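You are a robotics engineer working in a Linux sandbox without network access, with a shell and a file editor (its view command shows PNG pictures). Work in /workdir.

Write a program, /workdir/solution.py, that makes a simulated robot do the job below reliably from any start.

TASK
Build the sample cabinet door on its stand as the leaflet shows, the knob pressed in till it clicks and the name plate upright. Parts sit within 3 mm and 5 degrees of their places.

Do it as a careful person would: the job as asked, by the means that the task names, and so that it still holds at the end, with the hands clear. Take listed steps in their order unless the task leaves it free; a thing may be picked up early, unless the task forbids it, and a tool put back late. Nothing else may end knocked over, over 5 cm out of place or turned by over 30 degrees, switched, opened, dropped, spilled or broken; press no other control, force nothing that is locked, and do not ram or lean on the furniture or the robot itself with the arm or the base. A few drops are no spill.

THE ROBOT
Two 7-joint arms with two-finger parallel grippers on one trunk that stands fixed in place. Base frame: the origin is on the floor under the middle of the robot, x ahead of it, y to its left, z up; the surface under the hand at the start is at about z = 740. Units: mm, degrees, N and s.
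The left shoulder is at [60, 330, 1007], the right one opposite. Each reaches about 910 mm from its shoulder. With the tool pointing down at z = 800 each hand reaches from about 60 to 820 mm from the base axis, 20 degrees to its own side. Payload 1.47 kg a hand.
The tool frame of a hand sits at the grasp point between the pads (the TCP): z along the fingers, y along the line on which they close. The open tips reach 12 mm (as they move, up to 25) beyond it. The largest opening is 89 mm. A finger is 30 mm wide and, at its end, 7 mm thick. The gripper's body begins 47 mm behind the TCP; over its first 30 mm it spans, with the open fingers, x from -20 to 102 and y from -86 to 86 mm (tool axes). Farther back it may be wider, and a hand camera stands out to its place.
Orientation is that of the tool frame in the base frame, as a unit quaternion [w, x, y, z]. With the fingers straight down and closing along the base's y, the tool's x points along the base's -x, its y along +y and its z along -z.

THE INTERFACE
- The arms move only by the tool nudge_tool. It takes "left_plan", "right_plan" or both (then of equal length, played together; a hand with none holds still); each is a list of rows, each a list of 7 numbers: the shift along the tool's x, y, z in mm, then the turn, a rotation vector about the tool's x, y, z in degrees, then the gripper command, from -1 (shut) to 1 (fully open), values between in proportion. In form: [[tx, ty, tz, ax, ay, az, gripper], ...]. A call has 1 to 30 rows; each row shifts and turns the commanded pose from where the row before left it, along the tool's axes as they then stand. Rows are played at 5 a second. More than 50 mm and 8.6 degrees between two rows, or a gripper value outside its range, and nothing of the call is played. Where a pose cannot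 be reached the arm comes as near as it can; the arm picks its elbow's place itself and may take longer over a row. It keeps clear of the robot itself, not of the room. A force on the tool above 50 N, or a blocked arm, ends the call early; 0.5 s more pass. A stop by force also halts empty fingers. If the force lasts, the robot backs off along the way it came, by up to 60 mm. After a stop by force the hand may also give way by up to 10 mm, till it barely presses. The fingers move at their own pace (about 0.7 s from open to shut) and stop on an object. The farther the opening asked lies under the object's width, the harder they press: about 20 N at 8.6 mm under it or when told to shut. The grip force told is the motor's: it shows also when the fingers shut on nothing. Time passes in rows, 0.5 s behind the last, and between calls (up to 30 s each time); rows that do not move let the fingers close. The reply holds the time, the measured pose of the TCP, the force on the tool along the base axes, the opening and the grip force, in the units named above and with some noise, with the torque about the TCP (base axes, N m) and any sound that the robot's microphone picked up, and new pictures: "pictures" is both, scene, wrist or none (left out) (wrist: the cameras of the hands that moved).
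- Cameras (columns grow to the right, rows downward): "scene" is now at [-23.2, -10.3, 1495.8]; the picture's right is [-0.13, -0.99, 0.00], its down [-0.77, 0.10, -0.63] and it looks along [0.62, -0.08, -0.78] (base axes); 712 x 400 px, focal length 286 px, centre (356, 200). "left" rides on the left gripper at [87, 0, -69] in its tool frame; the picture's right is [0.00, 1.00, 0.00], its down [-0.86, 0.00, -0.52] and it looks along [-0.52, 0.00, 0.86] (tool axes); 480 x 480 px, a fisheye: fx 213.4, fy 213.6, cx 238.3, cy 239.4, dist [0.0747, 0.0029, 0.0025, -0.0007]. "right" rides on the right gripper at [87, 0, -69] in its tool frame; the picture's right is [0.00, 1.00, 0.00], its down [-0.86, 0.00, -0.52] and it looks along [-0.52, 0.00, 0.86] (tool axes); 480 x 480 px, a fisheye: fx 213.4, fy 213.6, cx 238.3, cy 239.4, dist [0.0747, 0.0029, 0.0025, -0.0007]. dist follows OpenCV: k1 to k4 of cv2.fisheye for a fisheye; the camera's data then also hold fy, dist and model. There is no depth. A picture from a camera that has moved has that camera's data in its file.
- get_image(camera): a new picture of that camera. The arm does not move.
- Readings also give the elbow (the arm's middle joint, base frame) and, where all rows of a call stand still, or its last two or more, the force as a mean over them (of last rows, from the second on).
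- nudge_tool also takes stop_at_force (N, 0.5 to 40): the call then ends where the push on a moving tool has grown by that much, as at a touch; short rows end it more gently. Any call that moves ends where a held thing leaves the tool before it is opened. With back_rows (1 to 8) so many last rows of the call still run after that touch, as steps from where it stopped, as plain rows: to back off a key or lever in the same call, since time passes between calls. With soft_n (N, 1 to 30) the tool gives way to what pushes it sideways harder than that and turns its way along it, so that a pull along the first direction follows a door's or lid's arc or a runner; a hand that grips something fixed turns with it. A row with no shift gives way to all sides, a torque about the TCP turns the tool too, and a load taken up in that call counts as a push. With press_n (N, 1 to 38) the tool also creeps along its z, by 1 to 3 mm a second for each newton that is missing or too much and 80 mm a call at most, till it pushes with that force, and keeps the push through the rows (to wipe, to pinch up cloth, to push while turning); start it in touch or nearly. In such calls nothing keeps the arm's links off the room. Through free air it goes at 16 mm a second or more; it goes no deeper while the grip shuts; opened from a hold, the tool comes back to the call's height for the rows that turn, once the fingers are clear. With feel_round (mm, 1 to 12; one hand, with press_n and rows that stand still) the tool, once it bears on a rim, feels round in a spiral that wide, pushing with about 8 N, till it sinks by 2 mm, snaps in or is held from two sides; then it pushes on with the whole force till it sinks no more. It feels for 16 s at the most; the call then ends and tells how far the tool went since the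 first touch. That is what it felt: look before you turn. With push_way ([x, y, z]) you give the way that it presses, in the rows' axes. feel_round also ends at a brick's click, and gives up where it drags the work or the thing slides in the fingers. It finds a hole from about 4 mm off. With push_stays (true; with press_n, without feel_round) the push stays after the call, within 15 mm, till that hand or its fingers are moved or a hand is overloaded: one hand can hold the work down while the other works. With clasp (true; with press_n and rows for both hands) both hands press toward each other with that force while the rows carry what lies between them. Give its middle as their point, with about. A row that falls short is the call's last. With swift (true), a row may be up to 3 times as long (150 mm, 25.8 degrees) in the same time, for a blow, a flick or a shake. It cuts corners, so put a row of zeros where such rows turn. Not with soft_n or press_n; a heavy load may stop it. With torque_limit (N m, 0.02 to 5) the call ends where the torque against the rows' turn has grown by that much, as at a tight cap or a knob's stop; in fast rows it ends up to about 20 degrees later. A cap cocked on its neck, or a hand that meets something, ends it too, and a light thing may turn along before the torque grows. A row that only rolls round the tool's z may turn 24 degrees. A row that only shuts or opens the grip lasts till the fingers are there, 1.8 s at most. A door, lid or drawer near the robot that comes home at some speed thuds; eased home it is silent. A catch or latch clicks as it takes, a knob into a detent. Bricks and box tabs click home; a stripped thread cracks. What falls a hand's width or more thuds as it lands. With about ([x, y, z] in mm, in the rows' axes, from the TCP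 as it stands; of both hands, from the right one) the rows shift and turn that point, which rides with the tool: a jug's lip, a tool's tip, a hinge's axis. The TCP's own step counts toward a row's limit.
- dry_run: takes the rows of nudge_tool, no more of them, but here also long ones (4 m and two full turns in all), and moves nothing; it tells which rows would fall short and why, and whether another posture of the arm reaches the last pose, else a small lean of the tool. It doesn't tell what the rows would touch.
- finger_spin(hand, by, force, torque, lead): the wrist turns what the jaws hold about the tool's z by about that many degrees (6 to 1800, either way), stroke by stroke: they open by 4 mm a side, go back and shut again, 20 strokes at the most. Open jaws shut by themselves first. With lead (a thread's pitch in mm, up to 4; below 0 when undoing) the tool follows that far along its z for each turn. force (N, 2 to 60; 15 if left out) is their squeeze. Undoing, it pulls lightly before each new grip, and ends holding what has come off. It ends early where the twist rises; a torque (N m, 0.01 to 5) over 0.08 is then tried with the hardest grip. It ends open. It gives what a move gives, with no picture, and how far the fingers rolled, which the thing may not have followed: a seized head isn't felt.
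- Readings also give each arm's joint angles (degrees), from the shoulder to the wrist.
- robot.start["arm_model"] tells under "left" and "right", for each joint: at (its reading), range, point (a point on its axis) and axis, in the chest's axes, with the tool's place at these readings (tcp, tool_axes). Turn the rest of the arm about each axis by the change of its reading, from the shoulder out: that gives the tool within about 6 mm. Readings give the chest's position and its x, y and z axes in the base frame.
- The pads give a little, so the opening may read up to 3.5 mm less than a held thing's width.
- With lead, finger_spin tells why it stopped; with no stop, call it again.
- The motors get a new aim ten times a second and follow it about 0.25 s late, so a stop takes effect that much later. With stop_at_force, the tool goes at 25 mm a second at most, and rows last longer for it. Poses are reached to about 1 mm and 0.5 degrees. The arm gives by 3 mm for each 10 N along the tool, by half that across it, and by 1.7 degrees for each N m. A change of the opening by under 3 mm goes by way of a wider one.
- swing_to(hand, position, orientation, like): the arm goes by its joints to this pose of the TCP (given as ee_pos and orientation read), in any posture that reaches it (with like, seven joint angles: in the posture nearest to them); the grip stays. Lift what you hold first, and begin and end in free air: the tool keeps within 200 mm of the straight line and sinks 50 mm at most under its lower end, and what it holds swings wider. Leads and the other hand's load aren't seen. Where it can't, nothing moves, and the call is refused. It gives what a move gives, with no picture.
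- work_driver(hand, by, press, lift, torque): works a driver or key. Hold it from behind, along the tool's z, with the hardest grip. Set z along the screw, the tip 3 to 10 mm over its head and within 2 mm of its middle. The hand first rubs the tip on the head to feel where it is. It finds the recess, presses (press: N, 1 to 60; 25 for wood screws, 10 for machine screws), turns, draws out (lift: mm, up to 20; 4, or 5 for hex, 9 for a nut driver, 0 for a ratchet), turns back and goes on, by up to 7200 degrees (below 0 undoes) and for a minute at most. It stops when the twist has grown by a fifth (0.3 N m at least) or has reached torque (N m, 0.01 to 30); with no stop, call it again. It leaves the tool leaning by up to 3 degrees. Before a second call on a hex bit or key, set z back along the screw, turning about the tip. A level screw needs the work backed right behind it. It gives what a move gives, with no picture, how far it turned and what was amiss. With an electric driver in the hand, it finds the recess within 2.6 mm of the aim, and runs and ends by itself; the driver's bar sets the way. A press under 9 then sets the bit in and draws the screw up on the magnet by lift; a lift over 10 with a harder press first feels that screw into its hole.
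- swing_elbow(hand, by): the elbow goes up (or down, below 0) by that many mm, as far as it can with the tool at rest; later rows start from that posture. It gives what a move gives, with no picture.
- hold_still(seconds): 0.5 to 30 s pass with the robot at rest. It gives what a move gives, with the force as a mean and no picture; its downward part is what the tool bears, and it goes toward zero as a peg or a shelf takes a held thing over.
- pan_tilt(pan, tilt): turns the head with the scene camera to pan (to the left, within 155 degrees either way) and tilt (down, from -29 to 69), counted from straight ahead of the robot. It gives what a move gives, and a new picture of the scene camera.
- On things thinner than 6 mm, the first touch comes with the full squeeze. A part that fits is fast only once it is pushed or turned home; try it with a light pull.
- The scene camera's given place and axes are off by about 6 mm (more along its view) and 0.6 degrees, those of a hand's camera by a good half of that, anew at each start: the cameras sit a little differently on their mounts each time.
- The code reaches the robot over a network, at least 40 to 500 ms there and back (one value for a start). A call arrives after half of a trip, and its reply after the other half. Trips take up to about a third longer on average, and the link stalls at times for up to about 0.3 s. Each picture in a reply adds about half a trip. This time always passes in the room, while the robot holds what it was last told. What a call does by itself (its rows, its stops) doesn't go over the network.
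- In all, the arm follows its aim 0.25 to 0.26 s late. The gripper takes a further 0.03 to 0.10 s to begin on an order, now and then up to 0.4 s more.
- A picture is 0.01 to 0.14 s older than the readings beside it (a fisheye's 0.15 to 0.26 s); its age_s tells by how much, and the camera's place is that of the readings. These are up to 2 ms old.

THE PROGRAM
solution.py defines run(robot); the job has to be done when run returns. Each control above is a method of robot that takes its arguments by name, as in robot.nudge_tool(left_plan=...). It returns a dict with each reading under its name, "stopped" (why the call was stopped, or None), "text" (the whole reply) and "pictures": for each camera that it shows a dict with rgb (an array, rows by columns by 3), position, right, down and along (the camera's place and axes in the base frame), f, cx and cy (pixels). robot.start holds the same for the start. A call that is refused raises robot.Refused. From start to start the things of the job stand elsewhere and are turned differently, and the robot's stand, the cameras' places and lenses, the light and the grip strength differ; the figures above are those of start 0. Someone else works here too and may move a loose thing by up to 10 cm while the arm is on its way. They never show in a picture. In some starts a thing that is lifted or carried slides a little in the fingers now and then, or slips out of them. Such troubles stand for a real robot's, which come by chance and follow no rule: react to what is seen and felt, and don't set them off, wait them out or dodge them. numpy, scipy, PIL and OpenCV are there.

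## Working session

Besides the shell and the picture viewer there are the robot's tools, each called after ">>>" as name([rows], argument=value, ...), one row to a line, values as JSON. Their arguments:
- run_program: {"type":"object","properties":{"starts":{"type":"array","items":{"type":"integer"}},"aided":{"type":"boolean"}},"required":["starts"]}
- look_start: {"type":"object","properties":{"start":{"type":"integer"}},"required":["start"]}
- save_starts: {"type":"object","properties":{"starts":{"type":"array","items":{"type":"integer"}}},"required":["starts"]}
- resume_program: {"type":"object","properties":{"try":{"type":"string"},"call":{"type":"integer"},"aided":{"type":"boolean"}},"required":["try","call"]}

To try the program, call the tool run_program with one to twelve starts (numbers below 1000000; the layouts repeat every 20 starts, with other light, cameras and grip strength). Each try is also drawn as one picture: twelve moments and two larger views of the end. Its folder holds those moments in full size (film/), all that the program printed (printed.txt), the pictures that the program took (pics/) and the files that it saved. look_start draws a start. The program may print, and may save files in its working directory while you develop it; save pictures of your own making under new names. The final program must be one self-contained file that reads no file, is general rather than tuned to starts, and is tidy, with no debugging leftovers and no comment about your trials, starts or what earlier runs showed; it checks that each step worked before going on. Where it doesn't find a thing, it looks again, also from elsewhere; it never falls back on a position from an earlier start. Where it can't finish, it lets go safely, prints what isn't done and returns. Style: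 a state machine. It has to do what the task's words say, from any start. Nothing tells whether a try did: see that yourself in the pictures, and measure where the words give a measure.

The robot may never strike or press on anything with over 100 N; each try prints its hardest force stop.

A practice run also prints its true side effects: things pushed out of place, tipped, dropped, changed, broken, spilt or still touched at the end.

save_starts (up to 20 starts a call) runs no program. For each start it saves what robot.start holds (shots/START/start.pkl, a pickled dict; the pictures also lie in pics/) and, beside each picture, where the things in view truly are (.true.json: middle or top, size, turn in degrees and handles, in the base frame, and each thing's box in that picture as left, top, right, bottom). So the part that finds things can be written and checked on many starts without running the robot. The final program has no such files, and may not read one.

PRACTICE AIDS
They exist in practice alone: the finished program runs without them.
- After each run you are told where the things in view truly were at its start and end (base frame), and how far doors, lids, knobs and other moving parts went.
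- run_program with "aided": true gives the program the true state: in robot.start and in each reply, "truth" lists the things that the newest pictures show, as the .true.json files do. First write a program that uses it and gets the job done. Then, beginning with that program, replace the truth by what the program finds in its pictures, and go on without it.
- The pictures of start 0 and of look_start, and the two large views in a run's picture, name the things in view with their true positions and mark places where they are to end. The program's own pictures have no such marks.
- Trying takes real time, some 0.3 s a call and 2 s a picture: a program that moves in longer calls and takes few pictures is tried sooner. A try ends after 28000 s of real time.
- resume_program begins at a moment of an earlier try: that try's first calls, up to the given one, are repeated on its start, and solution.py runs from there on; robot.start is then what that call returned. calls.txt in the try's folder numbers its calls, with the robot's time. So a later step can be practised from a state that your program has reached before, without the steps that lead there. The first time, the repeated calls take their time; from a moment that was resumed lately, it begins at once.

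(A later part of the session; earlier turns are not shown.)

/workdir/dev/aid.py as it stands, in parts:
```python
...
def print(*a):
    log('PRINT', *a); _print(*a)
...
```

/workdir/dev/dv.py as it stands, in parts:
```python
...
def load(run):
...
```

View /workdir/v.png

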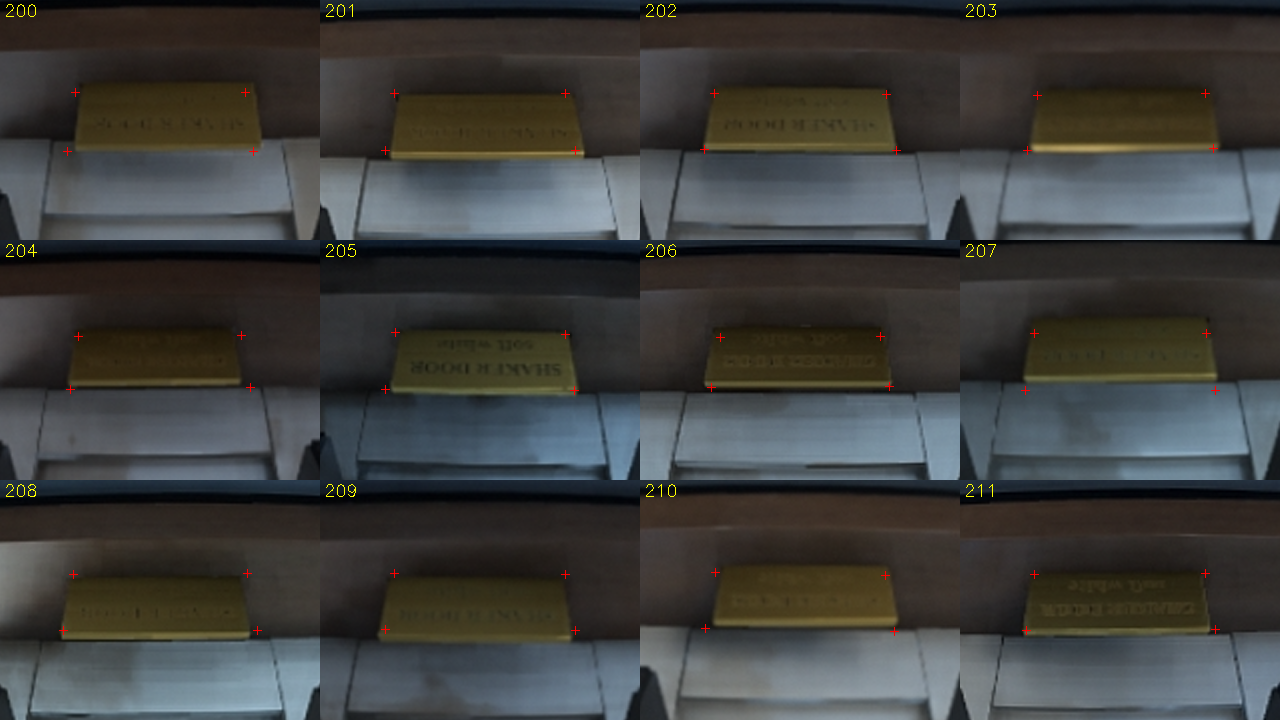

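>>> run_program(starts=[212,213,214,215,216,217,218,219,305,307,312,315])

```text
start 212: the program ran to its end; ended at 1090 s after 730 calls; force stops 0; side effects: none; picture: runs/050_start212/film.png
truly, at the start (base frame, mm): sample stand middle [517.0, -122.0, 756.0], turned 97.0 degrees; plain stile middle [586.0, 60.0, 854.0], turned -89.0 degrees; drilled stile middle [532.0, 125.0, 854.0], turned -89.0 degrees; door rail middle [349.0, -259.0, 759.0], turned -55.0 degrees; door rail middle [368.0, -73.0, 759.0], turned -83.0 degrees; door panel middle [579.0, -359.0, 814.0], turned -98.0 degrees; crown moulding middle [251.0, -55.0, 751.0], turned 94.0 degrees; name plate middle [505.0, -349.0, 773.0], turned -98.0 degrees; square knob middle [687.0, 132.0, 758.0], turned -77.0 degrees; slate strip middle [476.0, 237.0, 746.0], turned -87.0 degrees; stile holder middle [528.0, 92.0, 755.0], turned -89.0 degrees; amber strip middle [526.0, 237.0, 746.0], turned -94.0 degrees; pearl strip middle [576.0, 237.0, 746.0], turned -88.0 degrees; black strip middle [491.0, 377.0, 746.0], turned -88.0 degrees; panel holder middle [544.0, -354.0, 754.0], turned -98.0 degrees
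truly, at the end (base frame, mm): sample stand middle [517.0, -122.0, 756.0], turned 97.0 degrees; plain stile middle [517.0, -199.0, 856.0], turned 98.0 degrees; drilled stile middle [497.0, -47.0, 856.0], turned 97.0 degrees; door rail middle [507.0, -123.0, 791.0], turned -82.0 degrees; door rail middle [507.0, -122.0, 943.0], turned -82.0 degrees; door panel middle [506.0, -122.0, 867.0], turned -82.0 degrees; crown moulding middle [507.0, -123.0, 965.0], turned 97.0 degrees; square knob middle [513.0, -40.0, 917.0], turned -68.0 degrees; wick cup middle [516.0, -486.0, 769.0], turned -90.0 degrees; black strip middle [491.0, 377.0, 746.0], turned -88.0 degrees
upper rail: the right hand lost its load
crown: the right hand lost its load
knob: the right hand lost its load
The door is built.

start 213: the program ran to its end; ended at 717 s after 524 calls; force stops 0; side effects: none; picture: runs/050_start213/film.png
truly, at the start (base frame, mm): sample stand middle [473.0, -120.0, 756.0], turned -89.0 degrees; plain stile middle [535.0, 75.0, 854.0], turned -80.0 degrees; drilled stile middle [471.0, 130.0, 854.0], turned -80.0 degrees; door rail middle [303.0, -219.0, 759.0], turned 87.0 degrees; door rail middle [360.0, -103.0, 759.0], turned -82.0 degrees; door panel middle [453.0, -340.0, 814.0], turned -90.0 degrees; crown moulding middle [237.0, -157.0, 751.0], turned -96.0 degrees; name plate middle [378.0, -340.0, 773.0], turned -90.0 degrees; square knob middle [611.0, -155.0, 758.0], turned -146.0 degrees; stile holder middle [472.0, 97.0, 755.0], turned -80.0 degrees; slate strip middle [476.0, 237.0, 746.0], turned -87.0 degrees; panel holder middle [418.0, -340.0, 754.0], turned -90.0 degrees; amber strip middle [526.0, 237.0, 746.0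], turned -94.0 degrees; pearl strip middle [576.0, 237.0, 746.0], turned -88.0 degrees; wick cup middle [516.0, -486.0, 769.0], turned -90.0 degrees; square stone tile middle [641.0, 237.0, 746.0], turned -96.0 degrees
truly, at the end (base frame, mm): sample stand middle [473.0, -120.0, 756.0], turned -89.0 degrees; plain stile middle [481.0, -44.0, 856.0], turned -88.0 degrees; drilled stile middle [485.0, -196.0, 856.0], turned -89.0 degrees; door rail middle [483.0, -120.0, 791.0], turned 91.0 degrees; door rail middle [483.0, -120.0, 943.0], turned -89.0 degrees; door panel middle [483.0, -120.0, 867.0], turned -89.0 degrees; crown moulding middle [483.0, -120.0, 964.0], turned 91.0 degrees; name plate middle [431.0, -122.0, 775.0], turned -89.0 degrees; square knob middle [468.0, -202.0, 917.0], turned -89.0 degrees; panel holder middle [418.0, -340.0, 754.0], turned -90.0 degrees; wick cup middle [516.0, -486.0, 769.0], turned -90.0 degrees; black strip middle [491.0, 377.0, 746.0], turned -88.0 degrees
crown: the part has been moved
The door is built.

start 214: the program ran to its end; ended at 624 s after 445 calls; force stops 0; side effects: none; picture: runs/050_start214/film.png
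truly, at the start (base frame, mm): sample stand middle [566.0, -27.0, 756.0], turned -82.0 degrees; plain stile middle [659.0, 175.0, 854.0], turned -81.0 degrees; drilled stile middle [596.0, 232.0, 854.0], turned -81.0 degrees; door rail middle [361.0, -59.0, 759.0], turned -100.0 degrees; door rail middle [417.0, 16.0, 759.0], turned -89.0 degrees; door panel middle [629.0, -263.0, 814.0], turned -94.0 degrees; crown moulding middle [283.0, -109.0, 751.0], turned -89.0 degrees; name plate middle [554.0, -258.0, 773.0], turned -94.0 degrees; square knob middle [485.0, 180.0, 750.0], turned -169.0 degrees; panel holder middle [594.0, -261.0, 754.0], turned -94.0 degrees; wick cup middle [566.0, -386.0, 769.0], turned -90.0 degrees; slate strip middle [526.0, 337.0, 746.0], turned -87.0 degrees; basil pot middle [671.0, -386.0, 791.0], turned -90.0 degrees; stile holder middle [597.0, 199.0, 755.0], turned -81.0 degrees; amber strip middle [576.0, 337.0, 746.0], turned -94.0 degrees; wick cup middle [566.0, -468.0, 769.0], turned -90.0 degrees
truly, at the end (base frame, mm): sample stand middle [566.0, -27.0, 756.0], turned -82.0 degrees; plain stile middle [565.0, 50.0, 856.0], turned -82.0 degrees; drilled stile middle [586.0, -101.0, 856.0], turned -82.0 degrees; door rail middle [576.0, -25.0, 791.0], turned -82.0 degrees; door rail middle [576.0, -25.0, 943.0], turned -82.0 degrees; door panel middle [576.0, -25.0, 867.0], turned -82.0 degrees; crown moulding middle [576.0, -26.0, 964.0], turned 98.0 degrees; name plate middle [524.0, -32.0, 775.0], turned -82.0 degrees; square knob middle [570.0, -108.0, 917.0], turned -56.0 degrees
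The door is built.

start 215: the program ran to its end; ended at 1046 s after 609 calls; force stops 0; side effects: none; picture: runs/050_start215/film.png
truly, at the start (base frame, mm): sample stand middle [616.0, -82.0, 756.0], turned 175.0 degrees; plain stile middle [698.0, 70.0, 854.0], turned -95.0 degrees; drilled stile middle [651.0, 140.0, 854.0], turned -95.0 degrees; door rail middle [416.0, -127.0, 759.0], turned -92.0 degrees; door rail middle [459.0, -61.0, 759.0], turned -86.0 degrees; door panel middle [593.0, -340.0, 814.0], turned -116.0 degrees; crown moulding middle [347.0, -184.0, 751.0], turned -82.0 degrees; name plate middle [526.0, -307.0, 773.0], turned -116.0 degrees; square knob middle [395.0, 55.0, 758.0], turned 125.0 degrees; panel holder middle [562.0, -325.0, 754.0], turned -116.0 degrees; slate strip middle [576.0, 237.0, 746.0], turned -87.0 degrees; stile holder middle [643.0, 108.0, 755.0], turned -95.0 degrees; amber strip middle [626.0, 237.0, 746.0], turned -94.0 degrees
truly, at the end (base frame, mm): sample stand middle [616.0, -82.0, 756.0], turned 175.0 degrees; plain stile middle [691.0, -99.0, 856.0], turned 175.0 degrees; drilled stile middle [539.0, -85.0, 856.0], turned 175.0 degrees; door rail middle [615.0, -93.0, 791.0], turned 175.0 degrees; door rail middle [616.0, -92.0, 943.0], turned -5.0 degrees; door panel middle [616.0, -93.0, 867.0], turned 175.0 degrees; crown moulding middle [620.0, -88.0, 973.0], turned 175.0 degrees; name plate middle [619.0, -40.0, 775.0], turned 175.0 degrees; square knob middle [536.0, -68.0, 917.0], turned -5.0 degrees
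crown: the right hand lost its load
knob: the left hand lost its load
The door is built.

start 216: the program ran to its end; ended at 917 s after 639 calls; force stops 0; side effects: none; picture: runs/050_start216/film.png
truly, at the start (base frame, mm): sample stand middle [552.0, -166.0, 756.0], turned -92.0 degrees; plain stile middle [623.0, 22.0, 854.0], turned -83.0 degrees; drilled stile middle [563.0, 81.0, 854.0], turned -83.0 degrees; door rail middle [377.0, -410.0, 759.0], turned 120.0 degrees; door rail middle [449.0, -112.0, 759.0], turned -82.0 degrees; door panel middle [606.0, -405.0, 814.0], turned -100.0 degrees; crown moulding middle [344.0, -51.0, 751.0], turned -103.0 degrees; name plate middle [532.0, -393.0, 773.0], turned -100.0 degrees; square knob middle [665.0, -154.0, 758.0], turned -108.0 degrees; stile holder middle [562.0, 48.0, 755.0], turned -83.0 degrees; slate strip middle [526.0, 187.0, 746.0], turned -87.0 degrees; amber strip middle [576.0, 187.0, 746.0], turned -94.0 degrees; pearl strip middle [626.0, 187.0, 746.0], turned -88.0 degrees; square stone tile middle [691.0, 187.0, 746.0], turned -96.0 degrees; black strip middle [541.0, 327.0, 746.0], turned -88.0 degrees; copper strip middle [601.0, 327.0, 746.0], turned -89.0 degrees
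truly, at the end (base frame, mm): sample stand middle [552.0, -166.0, 756.0], turned -92.0 degrees; plain stile middle [564.0, -90.0, 856.0], turned -92.0 degrees; drilled stile middle [559.0, -242.0, 856.0], turned -92.0 degrees; door rail middle [562.0, -166.0, 791.0], turned 88.0 degrees; door rail middle [562.0, -166.0, 943.0], turned -92.0 degrees; door panel middle [562.0, -166.0, 867.0], turned -92.0 degrees; crown moulding middle [562.0, -167.0, 964.0], turned -92.0 degrees; name plate middle [510.0, -165.0, 775.0], turned 88.0 degrees; square knob middle [542.0, -246.0, 917.0], turned -92.0 degrees
name plate: the right hand lost its load
The door is built.

start 217: the program ran to its end; ended at 661 s after 480 calls; force stops 0; side effects: none; picture: runs/050_start217/film.png
truly, at the start (base frame, mm): sample stand middle [554.0, -172.0, 756.0], turned -93.0 degrees; plain stile middle [632.0, 9.0, 854.0], turned -100.0 degrees; drilled stile middle [591.0, 83.0, 854.0], turned -100.0 degrees; door rail middle [405.0, -363.0, 759.0], turned -6.0 degrees; door rail middle [411.0, -106.0, 759.0], turned -67.0 degrees; door panel middle [608.0, -386.0, 814.0], turned -91.0 degrees; crown moulding middle [313.0, -63.0, 751.0], turned -101.0 degrees; name plate middle [533.0, -386.0, 773.0], turned -91.0 degrees; square knob middle [420.0, 78.0, 758.0], turned -47.0 degrees; panel holder middle [573.0, -386.0, 754.0], turned -91.0 degrees; slate strip middle [526.0, 187.0, 746.0], turned -87.0 degrees; stile holder middle [581.0, 51.0, 755.0], turned -100.0 degrees; amber strip middle [576.0, 187.0, 746.0], turned -94.0 degrees
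truly, at the end (base frame, mm): sample stand middle [554.0, -172.0, 756.0], turned -93.0 degrees; plain stile middle [567.0, -96.0, 856.0], turned -92.0 degrees; drilled stile middle [560.0, -248.0, 856.0], turned -93.0 degrees; door rail middle [564.0, -172.0, 791.0], turned 87.0 degrees; door rail middle [564.0, -172.0, 943.0], turned -92.0 degrees; door panel middle [564.0, -171.0, 867.0], turned -93.0 degrees; crown moulding middle [564.0, -173.0, 964.0], turned -92.0 degrees; name plate middle [512.0, -169.0, 775.0], turned -92.0 degrees; square knob middle [543.0, -252.0, 917.0], turned 87.0 degrees
The door is built.

start 218: the program ran to its end; ended at 809 s after 476 calls; force stops 0; side effects: none; picture: runs/050_start218/film.png
truly, at the start (base frame, mm): sample stand middle [471.0, -213.0, 756.0], turned -95.0 degrees; plain stile middle [552.0, -38.0, 854.0], turned -96.0 degrees; drilled stile middle [507.0, 33.0, 854.0], turned -96.0 degrees; door rail middle [331.0, -249.0, 759.0], turned -90.0 degrees; door rail middle [369.0, -208.0, 759.0], turned -90.0 degrees; door panel middle [546.0, -436.0, 814.0], turned -73.0 degrees; crown moulding middle [232.0, -140.0, 751.0], turned 92.0 degrees; name plate middle [475.0, -458.0, 773.0], turned -73.0 degrees; square knob middle [575.0, -189.0, 758.0], turned -174.0 degrees; stile holder middle [498.0, 1.0, 755.0], turned -96.0 degrees; slate strip middle [476.0, 137.0, 746.0], turned -87.0 degrees; amber strip middle [526.0, 137.0, 746.0], turned -94.0 degrees; pearl strip middle [576.0, 137.0, 746.0], turned -88.0 degrees; panel holder middle [513.0, -446.0, 754.0], turned -73.0 degrees; wick cup middle [516.0, -586.0, 769.0], turned -90.0 degrees; square stone tile middle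 [641.0, 137.0, 746.0], turned -96.0 degrees
truly, at the end (base frame, mm): sample stand middle [471.0, -214.0, 756.0], turned -95.0 degrees; plain stile middle [487.0, -138.0, 856.0], turned -95.0 degrees; drilled stile middle [475.0, -290.0, 856.0], turned -95.0 degrees; door rail middle [481.0, -214.0, 791.0], turned 85.0 degrees; door rail middle [481.0, -214.0, 943.0], turned -95.0 degrees; door panel middle [481.0, -214.0, 867.0], turned -95.0 degrees; crown moulding middle [481.0, -214.0, 964.0], turned 85.0 degrees; name plate middle [430.0, -210.0, 775.0], turned -95.0 degrees; square knob middle [457.0, -294.0, 917.0], turned -96.0 degrees; panel holder middle [512.0, -446.0, 754.0], turned -73.0 degrees
The door is built.

start 219: the program ran to its end; ended at 729 s after 462 calls; force stops 0; side effects: none; picture: runs/050_start219/film.png
truly, at the start (base frame, mm): sample stand middle [515.0, -90.0, 756.0], turned 95.0 degrees; plain stile middle [459.0, 104.0, 854.0], turned -82.0 degrees; drilled stile middle [398.0, 163.0, 854.0], turned -82.0 degrees; door rail middle [399.0, -330.0, 759.0], turned 122.0 degrees; door rail middle [371.0, -43.0, 759.0], turned -85.0 degrees; door panel middle [593.0, -316.0, 814.0], turned -96.0 degrees; crown moulding middle [268.0, -150.0, 751.0], turned -97.0 degrees; name plate middle [518.0, -308.0, 773.0], turned -96.0 degrees; square knob middle [460.0, 238.0, 750.0], turned 147.0 degrees; stile holder middle [397.0, 129.0, 755.0], turned -82.0 degrees; slate strip middle [477.0, 288.0, 746.0], turned -86.0 degrees; amber strip middle [526.0, 287.0, 746.0], turned -94.0 degrees; pearl strip middle [576.0, 287.0, 746.0], turned -88.0 degrees; square stone tile middle [641.0, 287.0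, 746.0], turned -96.0 degrees; panel holder middle [558.0, -312.0, 754.0], turned -96.0 degrees; black strip middle [491.0, 427.0, 746.0], turned -88.0 degrees
truly, at the end (base frame, mm): sample stand middle [515.0, -90.0, 756.0], turned 95.0 degrees; plain stile middle [512.0, -166.0, 856.0], turned 96.0 degrees; drilled stile middle [498.0, -14.0, 856.0], turned 95.0 degrees; door rail middle [505.0, -90.0, 791.0], turned 95.0 degrees; door rail middle [505.0, -91.0, 943.0], turned -85.0 degrees; door panel middle [505.0, -91.0, 867.0], turned -85.0 degrees; crown moulding middle [505.0, -90.0, 964.0], turned -85.0 degrees; name plate middle [557.0, -86.0, 775.0], turned 96.0 degrees; square knob middle [515.0, -8.0, 917.0], turned -85.0 degrees; wick cup middle [516.0, -436.0, 769.0], turned -90.0 degrees; black strip middle [491.0, 427.0, 746.0], turned -88.0 degrees; wick cup middle [516.0, -518.0, 769.0], turned -90.0 degrees
The door is built.

start 305: the program ran to its end; ended at 701 s after 492 calls; force stops 0; side effects: none; picture: runs/050_start305/film.png
truly, at the start (base frame, mm): sample stand middle [525.0, -122.0, 756.0], turned 100.0 degrees; plain stile middle [558.0, 87.0, 854.0], turned -90.0 degrees; drilled stile middle [505.0, 153.0, 854.0], turned -90.0 degrees; door rail middle [333.0, -301.0, 759.0], turned 77.0 degrees; door rail middle [367.0, -105.0, 759.0], turned -93.0 degrees; door panel middle [594.0, -350.0, 814.0], turned -78.0 degrees; crown moulding middle [261.0, -116.0, 751.0], turned -92.0 degrees; name plate middle [520.0, -366.0, 773.0], turned -78.0 degrees; square knob middle [361.0, -2.0, 758.0], turned -137.0 degrees; stile holder middle [500.0, 120.0, 755.0], turned -90.0 degrees; slate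 strip middle [476.0, 237.0, 746.0], turned -87.0 degrees; amber strip middle [526.0, 237.0, 746.0], turned -94.0 degrees; pearl strip middle [576.0, 237.0, 746.0], turned -88.0 degrees; panel holder middle [559.0, -357.0, 754.0], turned -78.0 degrees; black strip middle [491.0, 377.0, 746.0], turned -88.0 degrees; square stone tile middle [641.0, 237.0, 746.0], turned -96.0 degrees
truly, at the end (base frame, mm): sample stand middle [525.0, -122.0, 756.0], turned 100.0 degrees; plain stile middle [528.0, -199.0, 856.0], turned 100.0 degrees; drilled stile middle [502.0, -48.0, 856.0], turned 100.0 degrees; door rail middle [515.0, -124.0, 791.0], turned 100.0 degrees; door rail middle [515.0, -124.0, 943.0], turned -80.0 degrees; door panel middle [515.0, -124.0, 867.0], turned -80.0 degrees; crown moulding middle [515.0, -123.0, 964.0], turned -80.0 degrees; name plate middle [566.0, -115.0, 775.0], turned 100.0 degrees; square knob middle [519.0, -41.0, 917.0], turned 100.0 degrees; wick cup middle [516.0, -486.0, 769.0], turned -90.0 degrees; black strip middle [491.0, 377.0, 746.0], turned -88.0 degrees
The door is built.

start 307: the program ran to its end; ended at 728 s after 507 calls; force stops 0; side effects: none; picture: runs/050_start307/film.png
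truly, at the start (base frame, mm): sample stand middle [541.0, -93.0, 756.0], turned 91.0 degrees; plain stile middle [641.0, 98.0, 854.0], turned -100.0 degrees; drilled stile middle [601.0, 173.0, 854.0], turned -100.0 degrees; door rail middle [379.0, 170.0, 759.0], turned -171.0 degrees; door rail middle [423.0, -33.0, 759.0], turned -87.0 degrees; door panel middle [465.0, -307.0, 814.0], turned -87.0 degrees; crown moulding middle [291.0, -146.0, 751.0], turned -85.0 degrees; name plate middle [390.0, -311.0, 773.0], turned -87.0 degrees; square knob middle [333.0, 88.0, 758.0], turned 120.0 degrees; panel holder middle [430.0, -309.0, 754.0], turned -87.0 degrees; stile holder middle [590.0, 141.0, 755.0], turned -100.0 degrees; wick cup middle [566.0, -436.0, 769.0], turned -90.0 degrees; slate strip middle [526.0, 287.0, 746.0], turned -87.0 degrees; amber strip middle [576.0, 287.0, 746.0], turned -94.0 degrees; basil pot middle [671.0, -436.0, 791.0], turned -90.0 degrees
truly, at the end (base frame, mm): sample stand middle [541.0, -93.0, 756.0], turned 91.0 degrees; plain stile middle [532.0, -169.0, 856.0], turned 91.0 degrees; drilled stile middle [530.0, -17.0, 856.0], turned 91.0 degrees; door rail middle [530.0, -93.0, 791.0], turned -89.0 degrees; door rail middle [531.0, -93.0, 943.0], turned -89.0 degrees; door panel middle [531.0, -93.0, 867.0], turned -89.0 degrees; crown moulding middle [531.0, -92.0, 964.0], turned -89.0 degrees; square knob middle [547.0, -12.0, 917.0], turned 89.0 degrees; panel holder middle [430.0, -309.0, 754.0], turned -87.0 degrees
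The door is built.

start 312: the program ran to its end; ended at 1106 s after 718 calls; force stops 0; side effects: none; picture: runs/050_start312/film.png
truly, at the start (base frame, mm): sample stand middle [517.0, -122.0, 756.0], turned 97.0 degrees; plain stile middle [586.0, 60.0, 854.0], turned -89.0 degrees; drilled stile middle [532.0, 125.0, 854.0], turned -89.0 degrees; door rail middle [349.0, -259.0, 759.0], turned -55.0 degrees; door rail middle [368.0, -73.0, 759.0], turned -83.0 degrees; door panel middle [579.0, -359.0, 814.0], turned -98.0 degrees; crown moulding middle [251.0, -55.0, 751.0], turned 93.0 degrees; name plate middle [505.0, -349.0, 773.0], turned -98.0 degrees; square knob middle [687.0, 132.0, 758.0], turned -77.0 degrees; slate strip middle [476.0, 237.0, 746.0], turned -87.0 degrees; amber strip middle [526.0, 237.0, 746.0], turned -94.0 degrees; stile holder middle [528.0, 92.0, 755.0], turned -89.0 degrees; pearl strip middle [576.0, 237.0, 746.0], turned -88.0 degrees; panel holder middle [544.0, -354.0, 754.0], turned -98.0 degrees; black strip middle [491.0, 377.0, 746.0], turned -88.0 degrees; leaflet middle [764.0, -209.0, 873.0], turned -89.0 degrees
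truly, at the end (base frame, mm): sample stand middle [516.0, -122.0, 756.0], turned 98.0 degrees; plain stile middle [516.0, -198.0, 856.0], turned 98.0 degrees; drilled stile middle [496.0, -48.0, 856.0], turned 98.0 degrees; door rail middle [506.0, -123.0, 791.0], turned -83.0 degrees; door rail middle [507.0, -123.0, 943.0], turned 97.0 degrees; door panel middle [506.0, -123.0, 867.0], turned -83.0 degrees; crown moulding middle [506.0, -123.0, 964.0], turned 98.0 degrees; name plate middle [558.0, -116.0, 775.0], turned 98.0 degrees; square knob middle [512.0, -40.0, 917.0], turned -76.0 degrees; wick cup middle [516.0, -486.0, 769.0], turned -90.0 degrees; black strip middle [491.0, 377.0, 746.0], turned -88.0 degrees
upper rail: the right hand lost its load
upper rail: the right hand lost its load
The door is built.

start 315: the program ran to its end; ended at 675 s after 459 calls; force stops 0; side effects: none; picture: runs/050_start315/film.png
truly, at the start (base frame, mm): sample stand middle [616.0, -82.0, 756.0], turned 175.0 degrees; plain stile middle [698.0, 70.0, 854.0], turned -95.0 degrees; drilled stile middle [651.0, 140.0, 854.0], turned -95.0 degrees; door rail middle [416.0, -127.0, 759.0], turned -92.0 degrees; door rail middle [459.0, -61.0, 759.0], turned -86.0 degrees; door panel middle [593.0, -340.0, 814.0], turned -116.0 degrees; crown moulding middle [347.0, -184.0, 751.0], turned -82.0 degrees; name plate middle [526.0, -307.0, 773.0], turned -116.0 degrees; square knob middle [395.0, 55.0, 758.0], turned 125.0 degrees; slate strip middle [576.0, 237.0, 746.0], turned -87.0 degrees; stile holder middle [643.0, 108.0, 755.0], turned -95.0 degrees; panel holder middle [562.0, -325.0, 754.0], turned -116.0 degrees; amber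 strip middle [626.0, 237.0, 746.0], turned -94.0 degrees; pearl strip middle [676.0, 237.0, 746.0], turned -88.0 degrees; black strip middle [591.0, 377.0, 746.0], turned -88.0 degrees; square stone tile middle [741.0, 237.0, 746.0], turned -96.0 degrees
truly, at the end (base frame, mm): sample stand middle [616.0, -82.0, 756.0], turned 175.0 degrees; plain stile middle [691.0, -99.0, 856.0], turned 175.0 degrees; drilled stile middle [539.0, -85.0, 856.0], turned 175.0 degrees; door rail middle [615.0, -92.0, 791.0], turned 175.0 degrees; door rail middle [615.0, -92.0, 943.0], turned -5.0 degrees; door panel middle [614.0, -92.0, 867.0], turned 175.0 degrees; crown moulding middle [615.0, -91.0, 964.0], turned -5.0 degrees; name plate middle [620.0, -41.0, 775.0], turned 175.0 degrees; square knob middle [536.0, -68.0, 917.0], turned -5.0 degrees
The door is built.
```

```bash
cd /workdir/dev; export OMP_NUM_THREADS=1; python3 - <<'E'
import glob,json
fs=sorted(glob.glob('/workdir/runs/050_start215/pics/*.json'),key=lambda p:int(p.split('/')[-1].split('_')[0]))
for f in fs[-52:-18]:
    d=json.load(open(f)); print(f.split('/')[-1],d['position'],d['along'])
E
python3 chk.py 050 "{12:(517,-122,97.5),13:(473,-120,-89),14:(566,-27,-82),15:(616,-82,175),16:(552,-166,-92),17:(554,-172,-93),18:(471,-214,-95),19:(515,-90,95)}"; grep -h "sits" ../runs/04[0358]*/log.txt | wc -l; cat t21.py | head -30; cat dv.py | head -50
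```

```text
341_right.json [489.2, -82.9, 1051.8] [0.7178, -0.0614, -0.6935]
343_scene.json [-26.0, -7.9, 1492.1] [0.5836, -0.061, -0.8098]
353_right.json [474.3, -82.6, 1061.8] [0.7237, -0.0582, -0.6876]
358_right.json [331.0, -66.0, 873.0] [0.0986, -0.7126, -0.6945]
364_right.json [333.8, -80.5, 816.3] [0.0984, -0.7127, -0.6946]
374_right.json [334.3, -82.0, 858.7] [0.1019, -0.7169, -0.6897]
376_scene.json [-26.0, -7.9, 1492.1] [0.5836, -0.061, -0.8098]
382_scene.json [-29.7, -24.8, 1492.1] [0.5549, -0.1907, -0.8098]
388_left.json [353.0, 21.4, 1121.3] [0.5176, 0.0, -0.8556]
392_left.json [592.3, 13.6, 1134.7] [-0.3572, -0.0649, -0.9318]
402_right.json [353.5, -421.7, 1119.7] [0.5175, 0.0009, -0.8557]
405_right.json [540.3, -147.0, 1132.9] [0.0026, -0.3638, -0.9315]
409_right.json [592.5, -414.6, 1133.4] [-0.3522, 0.0661, -0.9336]
418_right.json [424.5, -134.2, 1107.1] [0.5096, -0.0908, -0.8557]
421_right.json [490.2, -88.5, 1026.8] [-0.0903, -0.5097, -0.8556]
427_right.json [406.6, -166.1, 913.9] [0.5006, -0.0688, -0.863]
432_right.json [423.7, -142.1, 862.8] [0.5003, -0.0689, -0.863]
443_right.json [423.9, -141.5, 904.8] [0.5031, -0.0677, -0.8615]
445_scene.json [-29.7, -24.8, 1492.1] [0.5548, -0.1908, -0.8098]
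453_right.json [641.5, -96.9, 1114.0] [-0.2759, 0.0192, -0.961]
455_scene.json [-29.7, -24.8, 1492.1] [0.5548, -0.1908, -0.8098]
458_right.json [649.9, 3.3, 1115.3] [-0.2761, 0.0192, -0.961]
463_right.json [642.5, -97.2, 1095.9] [-0.2771, 0.0217, -0.9605]
465_scene.json [-29.7, -24.8, 1492.1] [0.5548, -0.1908, -0.8098]
477_right.json [626.0, -97.9, 1135.9] [-0.2782, 0.0264, -0.9602]
486_left.json [515.2, 142.6, 858.1] [-0.7087, -0.5139, -0.4833]
492_left.json [489.4, 124.5, 807.3] [-0.7085, -0.5141, -0.4834]
499_left.json [488.7, 124.8, 851.1] [-0.7114, -0.51, -0.4835]
505_scene.json [-26.1, 9.3, 1492.1] [0.5824, 0.0714, -0.8098]
510_left.json [352.5, 280.6, 1120.6] [0.5189, 0.0005, -0.8549]
514_left.json [539.4, 7.2, 1134.9] [-0.0019, 0.3611, -0.9325]
518_left.json [592.6, 272.5, 1134.9] [-0.3548, -0.0629, -0.9329]
525_right.json [353.8, -161.0, 1119.1] [0.5176, 0.0004, -0.8556]
529_right.json [541.0, 112.2, 1133.3] [-0.0021, -0.3596, -0.9331]
372
# the knob's plans on the bench as a recorded run surveyed it
from t2 import *
def real(run):
    V,m=load(run); settled(V,m)
    n=next(k for k,v in enumerate(V) if 'reach' in v.tag); B=V[n].bench()
    first=[v for v in V[:n] if 'survey' in v.tag]
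    d=pickle.load(open('/workdir/shots/0/start.pkl','rb'))
    chest=pose(d['chest position'],np.array(d['chest axes']).T); chains={h:Chain(V[0].raw['model'][h],chest) for h in HANDS}
    P=Planner(chains,B); ys=np.concatenate([apply(b.T,b.shape.corners)[:,1] for b in B.known(B['leaflet'])])
    P.unknown=[box(200,1100,*span,TABLE,TABLE+105) for span in ((ys.max()+60,1200),(-1200,ys.min()-60))]
    return B,P,bare_spots(first)+[B[k].middle[:2] for k in ('crown','lower rail','upper rail','knob')]
if __name__=='__main__':
  for run in sys.argv[1:]:
    B,P,spots=real(run); S=B['stand'].T; b=B['knob']; out=['knob %s up %.1f'%(b.middle.round(),b.T[2,2]),'%d spots'%len(spots)]; t=time.time()
    G=lambda st:[Goal(S@st.seat@u,S[:3,:3]@st.way,st.travel,st.slide,0) for u in B[st.part].shape.turns]
    keep={st.part:B[st.part].T for st in STEPS[:6]}
    for st in STEPS[:6]: B[st.part].T=S@st.seat
    p=P.direct(b,G(STEPS[6]),patience=20)
    for k,T in keep.items(): B[k].T=T
    if not p or p.cost>=AWKWARD:
        q=P.by_table(b,G(STEPS[6]),spots,[])
        out.append('EARLY(%s) %s'%(p and round(p.cost,1),desc(b,q) if q else 'NONE'))
        if q: b.T=q.delivery.goal.T
    for st in STEPS[:6]: B[st.part].T=S@st.seat
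    o=''
    for n in range(3):
        p=P.direct(b,G(STEPS[6]))
        if p and p.cost<=AWKWARD: break
        q=P.by_table(b,G(STEPS[6]),spots,[])
        if not q or (p and p.cost<q.cost): break
import sys,glob,pickle,os,time
sys.path.insert(0,'/workdir/dev')
for _f in [f for f in ('head','geo','shapes','kin','plan','vision','find','rig','job') if os.path.exists('/workdir/dev/%s.py'%f)]:
    exec(compile(open('/workdir/dev/%s.py'%_f).read(),_f+'.py','exec'))
exec(open('/workdir/dev/truth.py').read())
def log(*a): print(*[np.round(x, 1 if isinstance(x, np.ndarray) else 2) if isinstance(x, (np.ndarray, float)) else x for x in a])
from view import save,grid,ticks,gam
np.set_printoptions(precision=2,suppress=True,linewidth=160)
def yaw_of(T):
    return np.degrees(np.arctan2(T[1, 0], T[0, 0]))


def qR(q): return Rotation.from_quat([*q[1:],q[0]]).as_matrix()
def rect(v,o,u,w_,W,H,s,g=0.6):
    U,Vv=np.meshgrid((np.arange(int(W*s))+.5)/s-W/2,(np.arange(int(H*s))+.5)/s-H/2)
    P=np.array(o,float)+U[...,None]*np.array(u,float)+Vv[...,None]*np.array(w_,float)
    m=v.project(P).astype(np.float32)
    return ticks(gam(np.clip(cv2.remap(v.image,m,None,cv2.INTER_CUBIC),0,255),g),W,H,s,5 if W<=100 else 10)
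def overlay(v,bodies,s=2,crop=None,g=0.7,others=()):
    im=gam(np.clip(cv2.resize(v.image,None,fx=s,fy=s,interpolation=cv2.INTER_CUBIC),0,255),g); allp=[]
    for b in bodies:
        P=apply(b.placed(v.tools),b.shape.points); ok=v.visible(P,list(bodies)+list(others))
        uv=(v.project(P[ok])+0.5)*s-0.5; allp.append(uv)
        for p in uv: cv2.circle(im,(int(round(p[0]*16)),int(round(p[1]*16))),12,(255,0,0),-1,cv2.LINE_AA,4)
    if crop:
        c=np.vstack(allp).mean(0).astype(int) if len(np.vstack(allp)) else np.array(im.shape[1::-1])//2
        x0=int(np.clip(c[0]-crop//2,0,im.shape[1]-crop)); y0=int(np.clip(c[1]-crop//2,0,im.shape[0]-crop)); im=im[y0:y0+crop,x0:x0+crop]
    return im
def load(run):
    S=pickle.load(open(glob.glob("/workdir/runs/%s/shots.pkl"%("%03d_*"%int(run) if str(run).isdigit() else "%03d_start%s"%(int(run.split(".")[0]),run.split(".")[1])))[0],'rb'))
    mounts={k:np.zeros(6) for k in ('left','right','scene')}; V=[]
    for d in S:
        if d['data']['rgb'].ndim<3: d['data']['rgb']=cv2.imdecode(d['data']['rgb'],1)
        v=View(d['data'],mounts[d['name']],d['tools'],d['blocks']); v.name=d['name']; v.tag=d['tag']; v.truth=d['truth']; v.time=d['time']; v.raw=d
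        v.bench=lambda d=d:bench_(d['bodies'])
        V.append(v)
    return V,mounts
def settled(V,mounts):
    for v in V: mounts[v.name][:]=v.raw['mount']
def bench_(d):
    B=Bench()
    for k,(T,hand,base,seat) in d.items():
        if k in B: B[k].T,B[k].hand,B[k].base,B[k].seat=T,hand,base and B[base],seat
    return B
def truth_of(V):
    T={}
    for v in V:
        for t in v.truth: T[t['name'],t['tilt']>90 and 'rail' in t['name']]=t
    return true_bodies(T.values())
def err(b,t):
```

View /workdir/v.png

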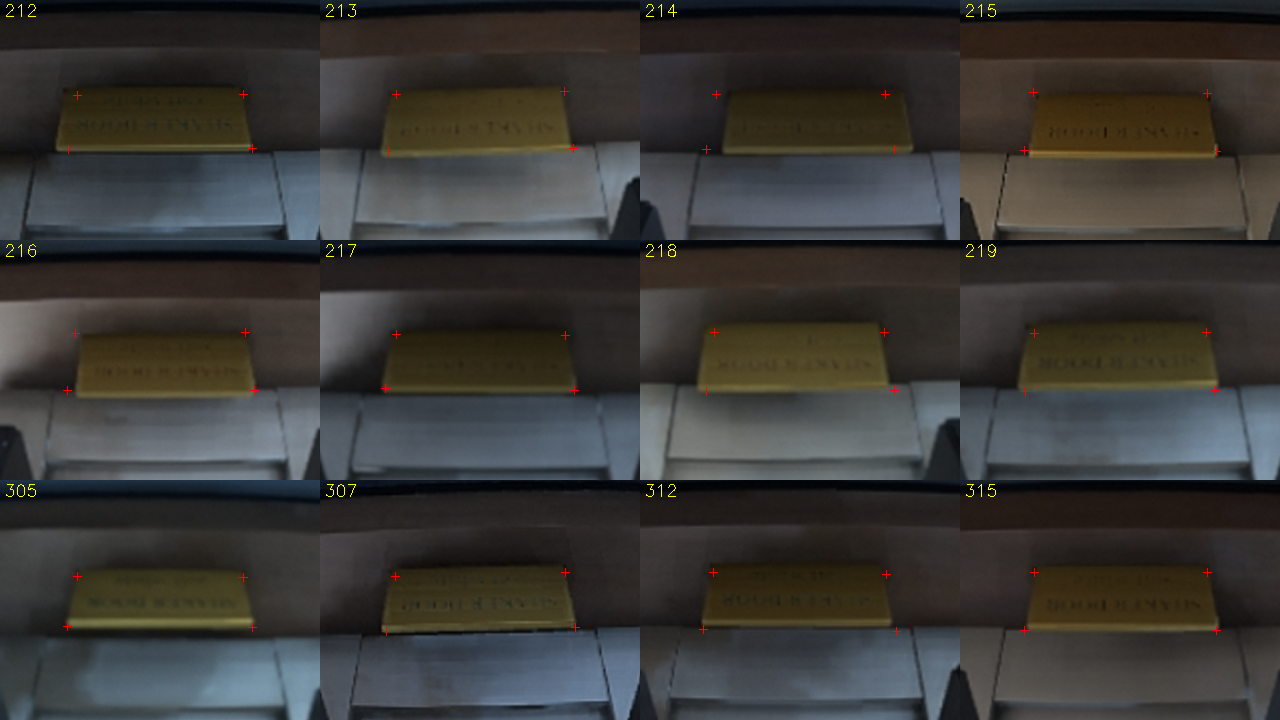

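```bash
cd /workdir/runs/050_start215; python3 - <<'E'
import cv2,numpy as np
ims=[]
for n in ('364_right','374_right','418_right','432_right','443_right','453_right','463_right','477_right','514_left','529_right'):
    im=cv2.imread('pics/%s.png'%n)[20:400,50:430]; im=cv2.resize(im,(340,340)); cv2.putText(im,n,(4,16),0,0.55,(0,255,255)); ims.append(im)
for n in ('465_scene','505_scene'):
    im=cv2.imread('pics/%s.png'%n); cx=320 if n[0]=='4' else 410; im=cv2.resize(im[90:203,cx-56:cx+57],(340,340),interpolation=cv2.INTER_CUBIC); cv2.putText(im,n,(4,16),0,0.55,(0,255,255)); ims.append(im)
cv2.imwrite('/workdir/v.png',np.vstack([np.hstack(ims[i:i+4]) for i in (0,4,8)]))
E
awk '$2>640 && $2<800' calls.txt | tr '\n' ';' | cut -c1-2500
```

```text
373 651.8 s nudge_tool;374 653.6 s swing_to;375 655.4 s swing_to;376 657.2 s swing_to;377 658.5 s hold_still;378 658.8 s get_image;379 661.7 s swing_to;380 663.0 s hold_still;381 663.4 s get_image;382 666.0 s nudge_tool;383 667.6 s swing_to;384 669.1 s swing_to;385 670.3 s swing_to;386 671.6 s hold_still;387 671.9 s get_image;388 673.4 s nudge_tool;389 676.6 s nudge_tool;390 677.9 s hold_still;391 679.2 s hold_still;392 679.5 s get_image;393 681.1 s nudge_tool;394 682.1 s nudge_tool;395 683.1 s nudge_tool;396 684.1 s nudge_tool;397 685.4 s hold_still;398 686.6 s nudge_tool;399 687.6 s nudge_tool;400 690.4 s nudge_tool;401 691.7 s hold_still;402 692.0 s get_image;403 693.5 s hold_still;404 693.8 s get_image;405 697.0 s swing_to;406 698.5 s swing_to;407 700.0 s swing_to;408 701.6 s swing_to;409 703.2 s swing_to;410 705.1 s swing_to;411 706.4 s hold_still;412 706.7 s get_image;413 708.2 s hold_still;414 708.5 s get_image;415 711.3 s nudge_tool;416 712.6 s hold_still;417 712.9 s get_image;418 715.0 s nudge_tool;419 717.9 s nudge_tool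;420 719.5 s nudge_tool;421 720.8 s hold_still;422 721.1 s get_image;423 722.6 s hold_still;424 722.9 s get_image;425 726.6 s nudge_tool;426 727.6 s nudge_tool;427 728.6 s nudge_tool;428 729.7 s nudge_tool;429 732.1 s nudge_tool;430 733.2 s nudge_tool;431 735.0 s nudge_tool;432 736.0 s nudge_tool;433 738.5 s nudge_tool;434 740.5 s nudge_tool;435 741.8 s hold_still;436 742.1 s get_image;437 745.3 s swing_to;438 747.4 s swing_to;439 749.5 s swing_to;440 750.9 s nudge_tool;441 753.9 s swing_to;442 756.1 s swing_to;443 758.3 s swing_to;444 759.7 s hold_still;445 760.0 s get_image;446 761.3 s nudge_tool;447 764.5 s nudge_tool;448 765.9 s hold_still;449 767.2 s hold_still;450 767.5 s get_image;451 768.8 s nudge_tool;452 770.1 s hold_still;453 771.5 s nudge_tool;454 772.5 s nudge_tool;455 775.3 s nudge_tool;456 776.6 s hold_still;457 776.9 s get_image;458 779.4 s swing_to;459 780.8 s nudge_tool;460 782.8 s swing_to;461 785.4 s swing_to;462 787.3 s swing_to;463 789.0 s pan_tilt;464 790.5 s nudge_tool;465 793.0 s swing_to;466 794.8 s swing_to;467 796.1 s hold_still;468 796.4 s get_image;469 798.5 s swing_to;
```

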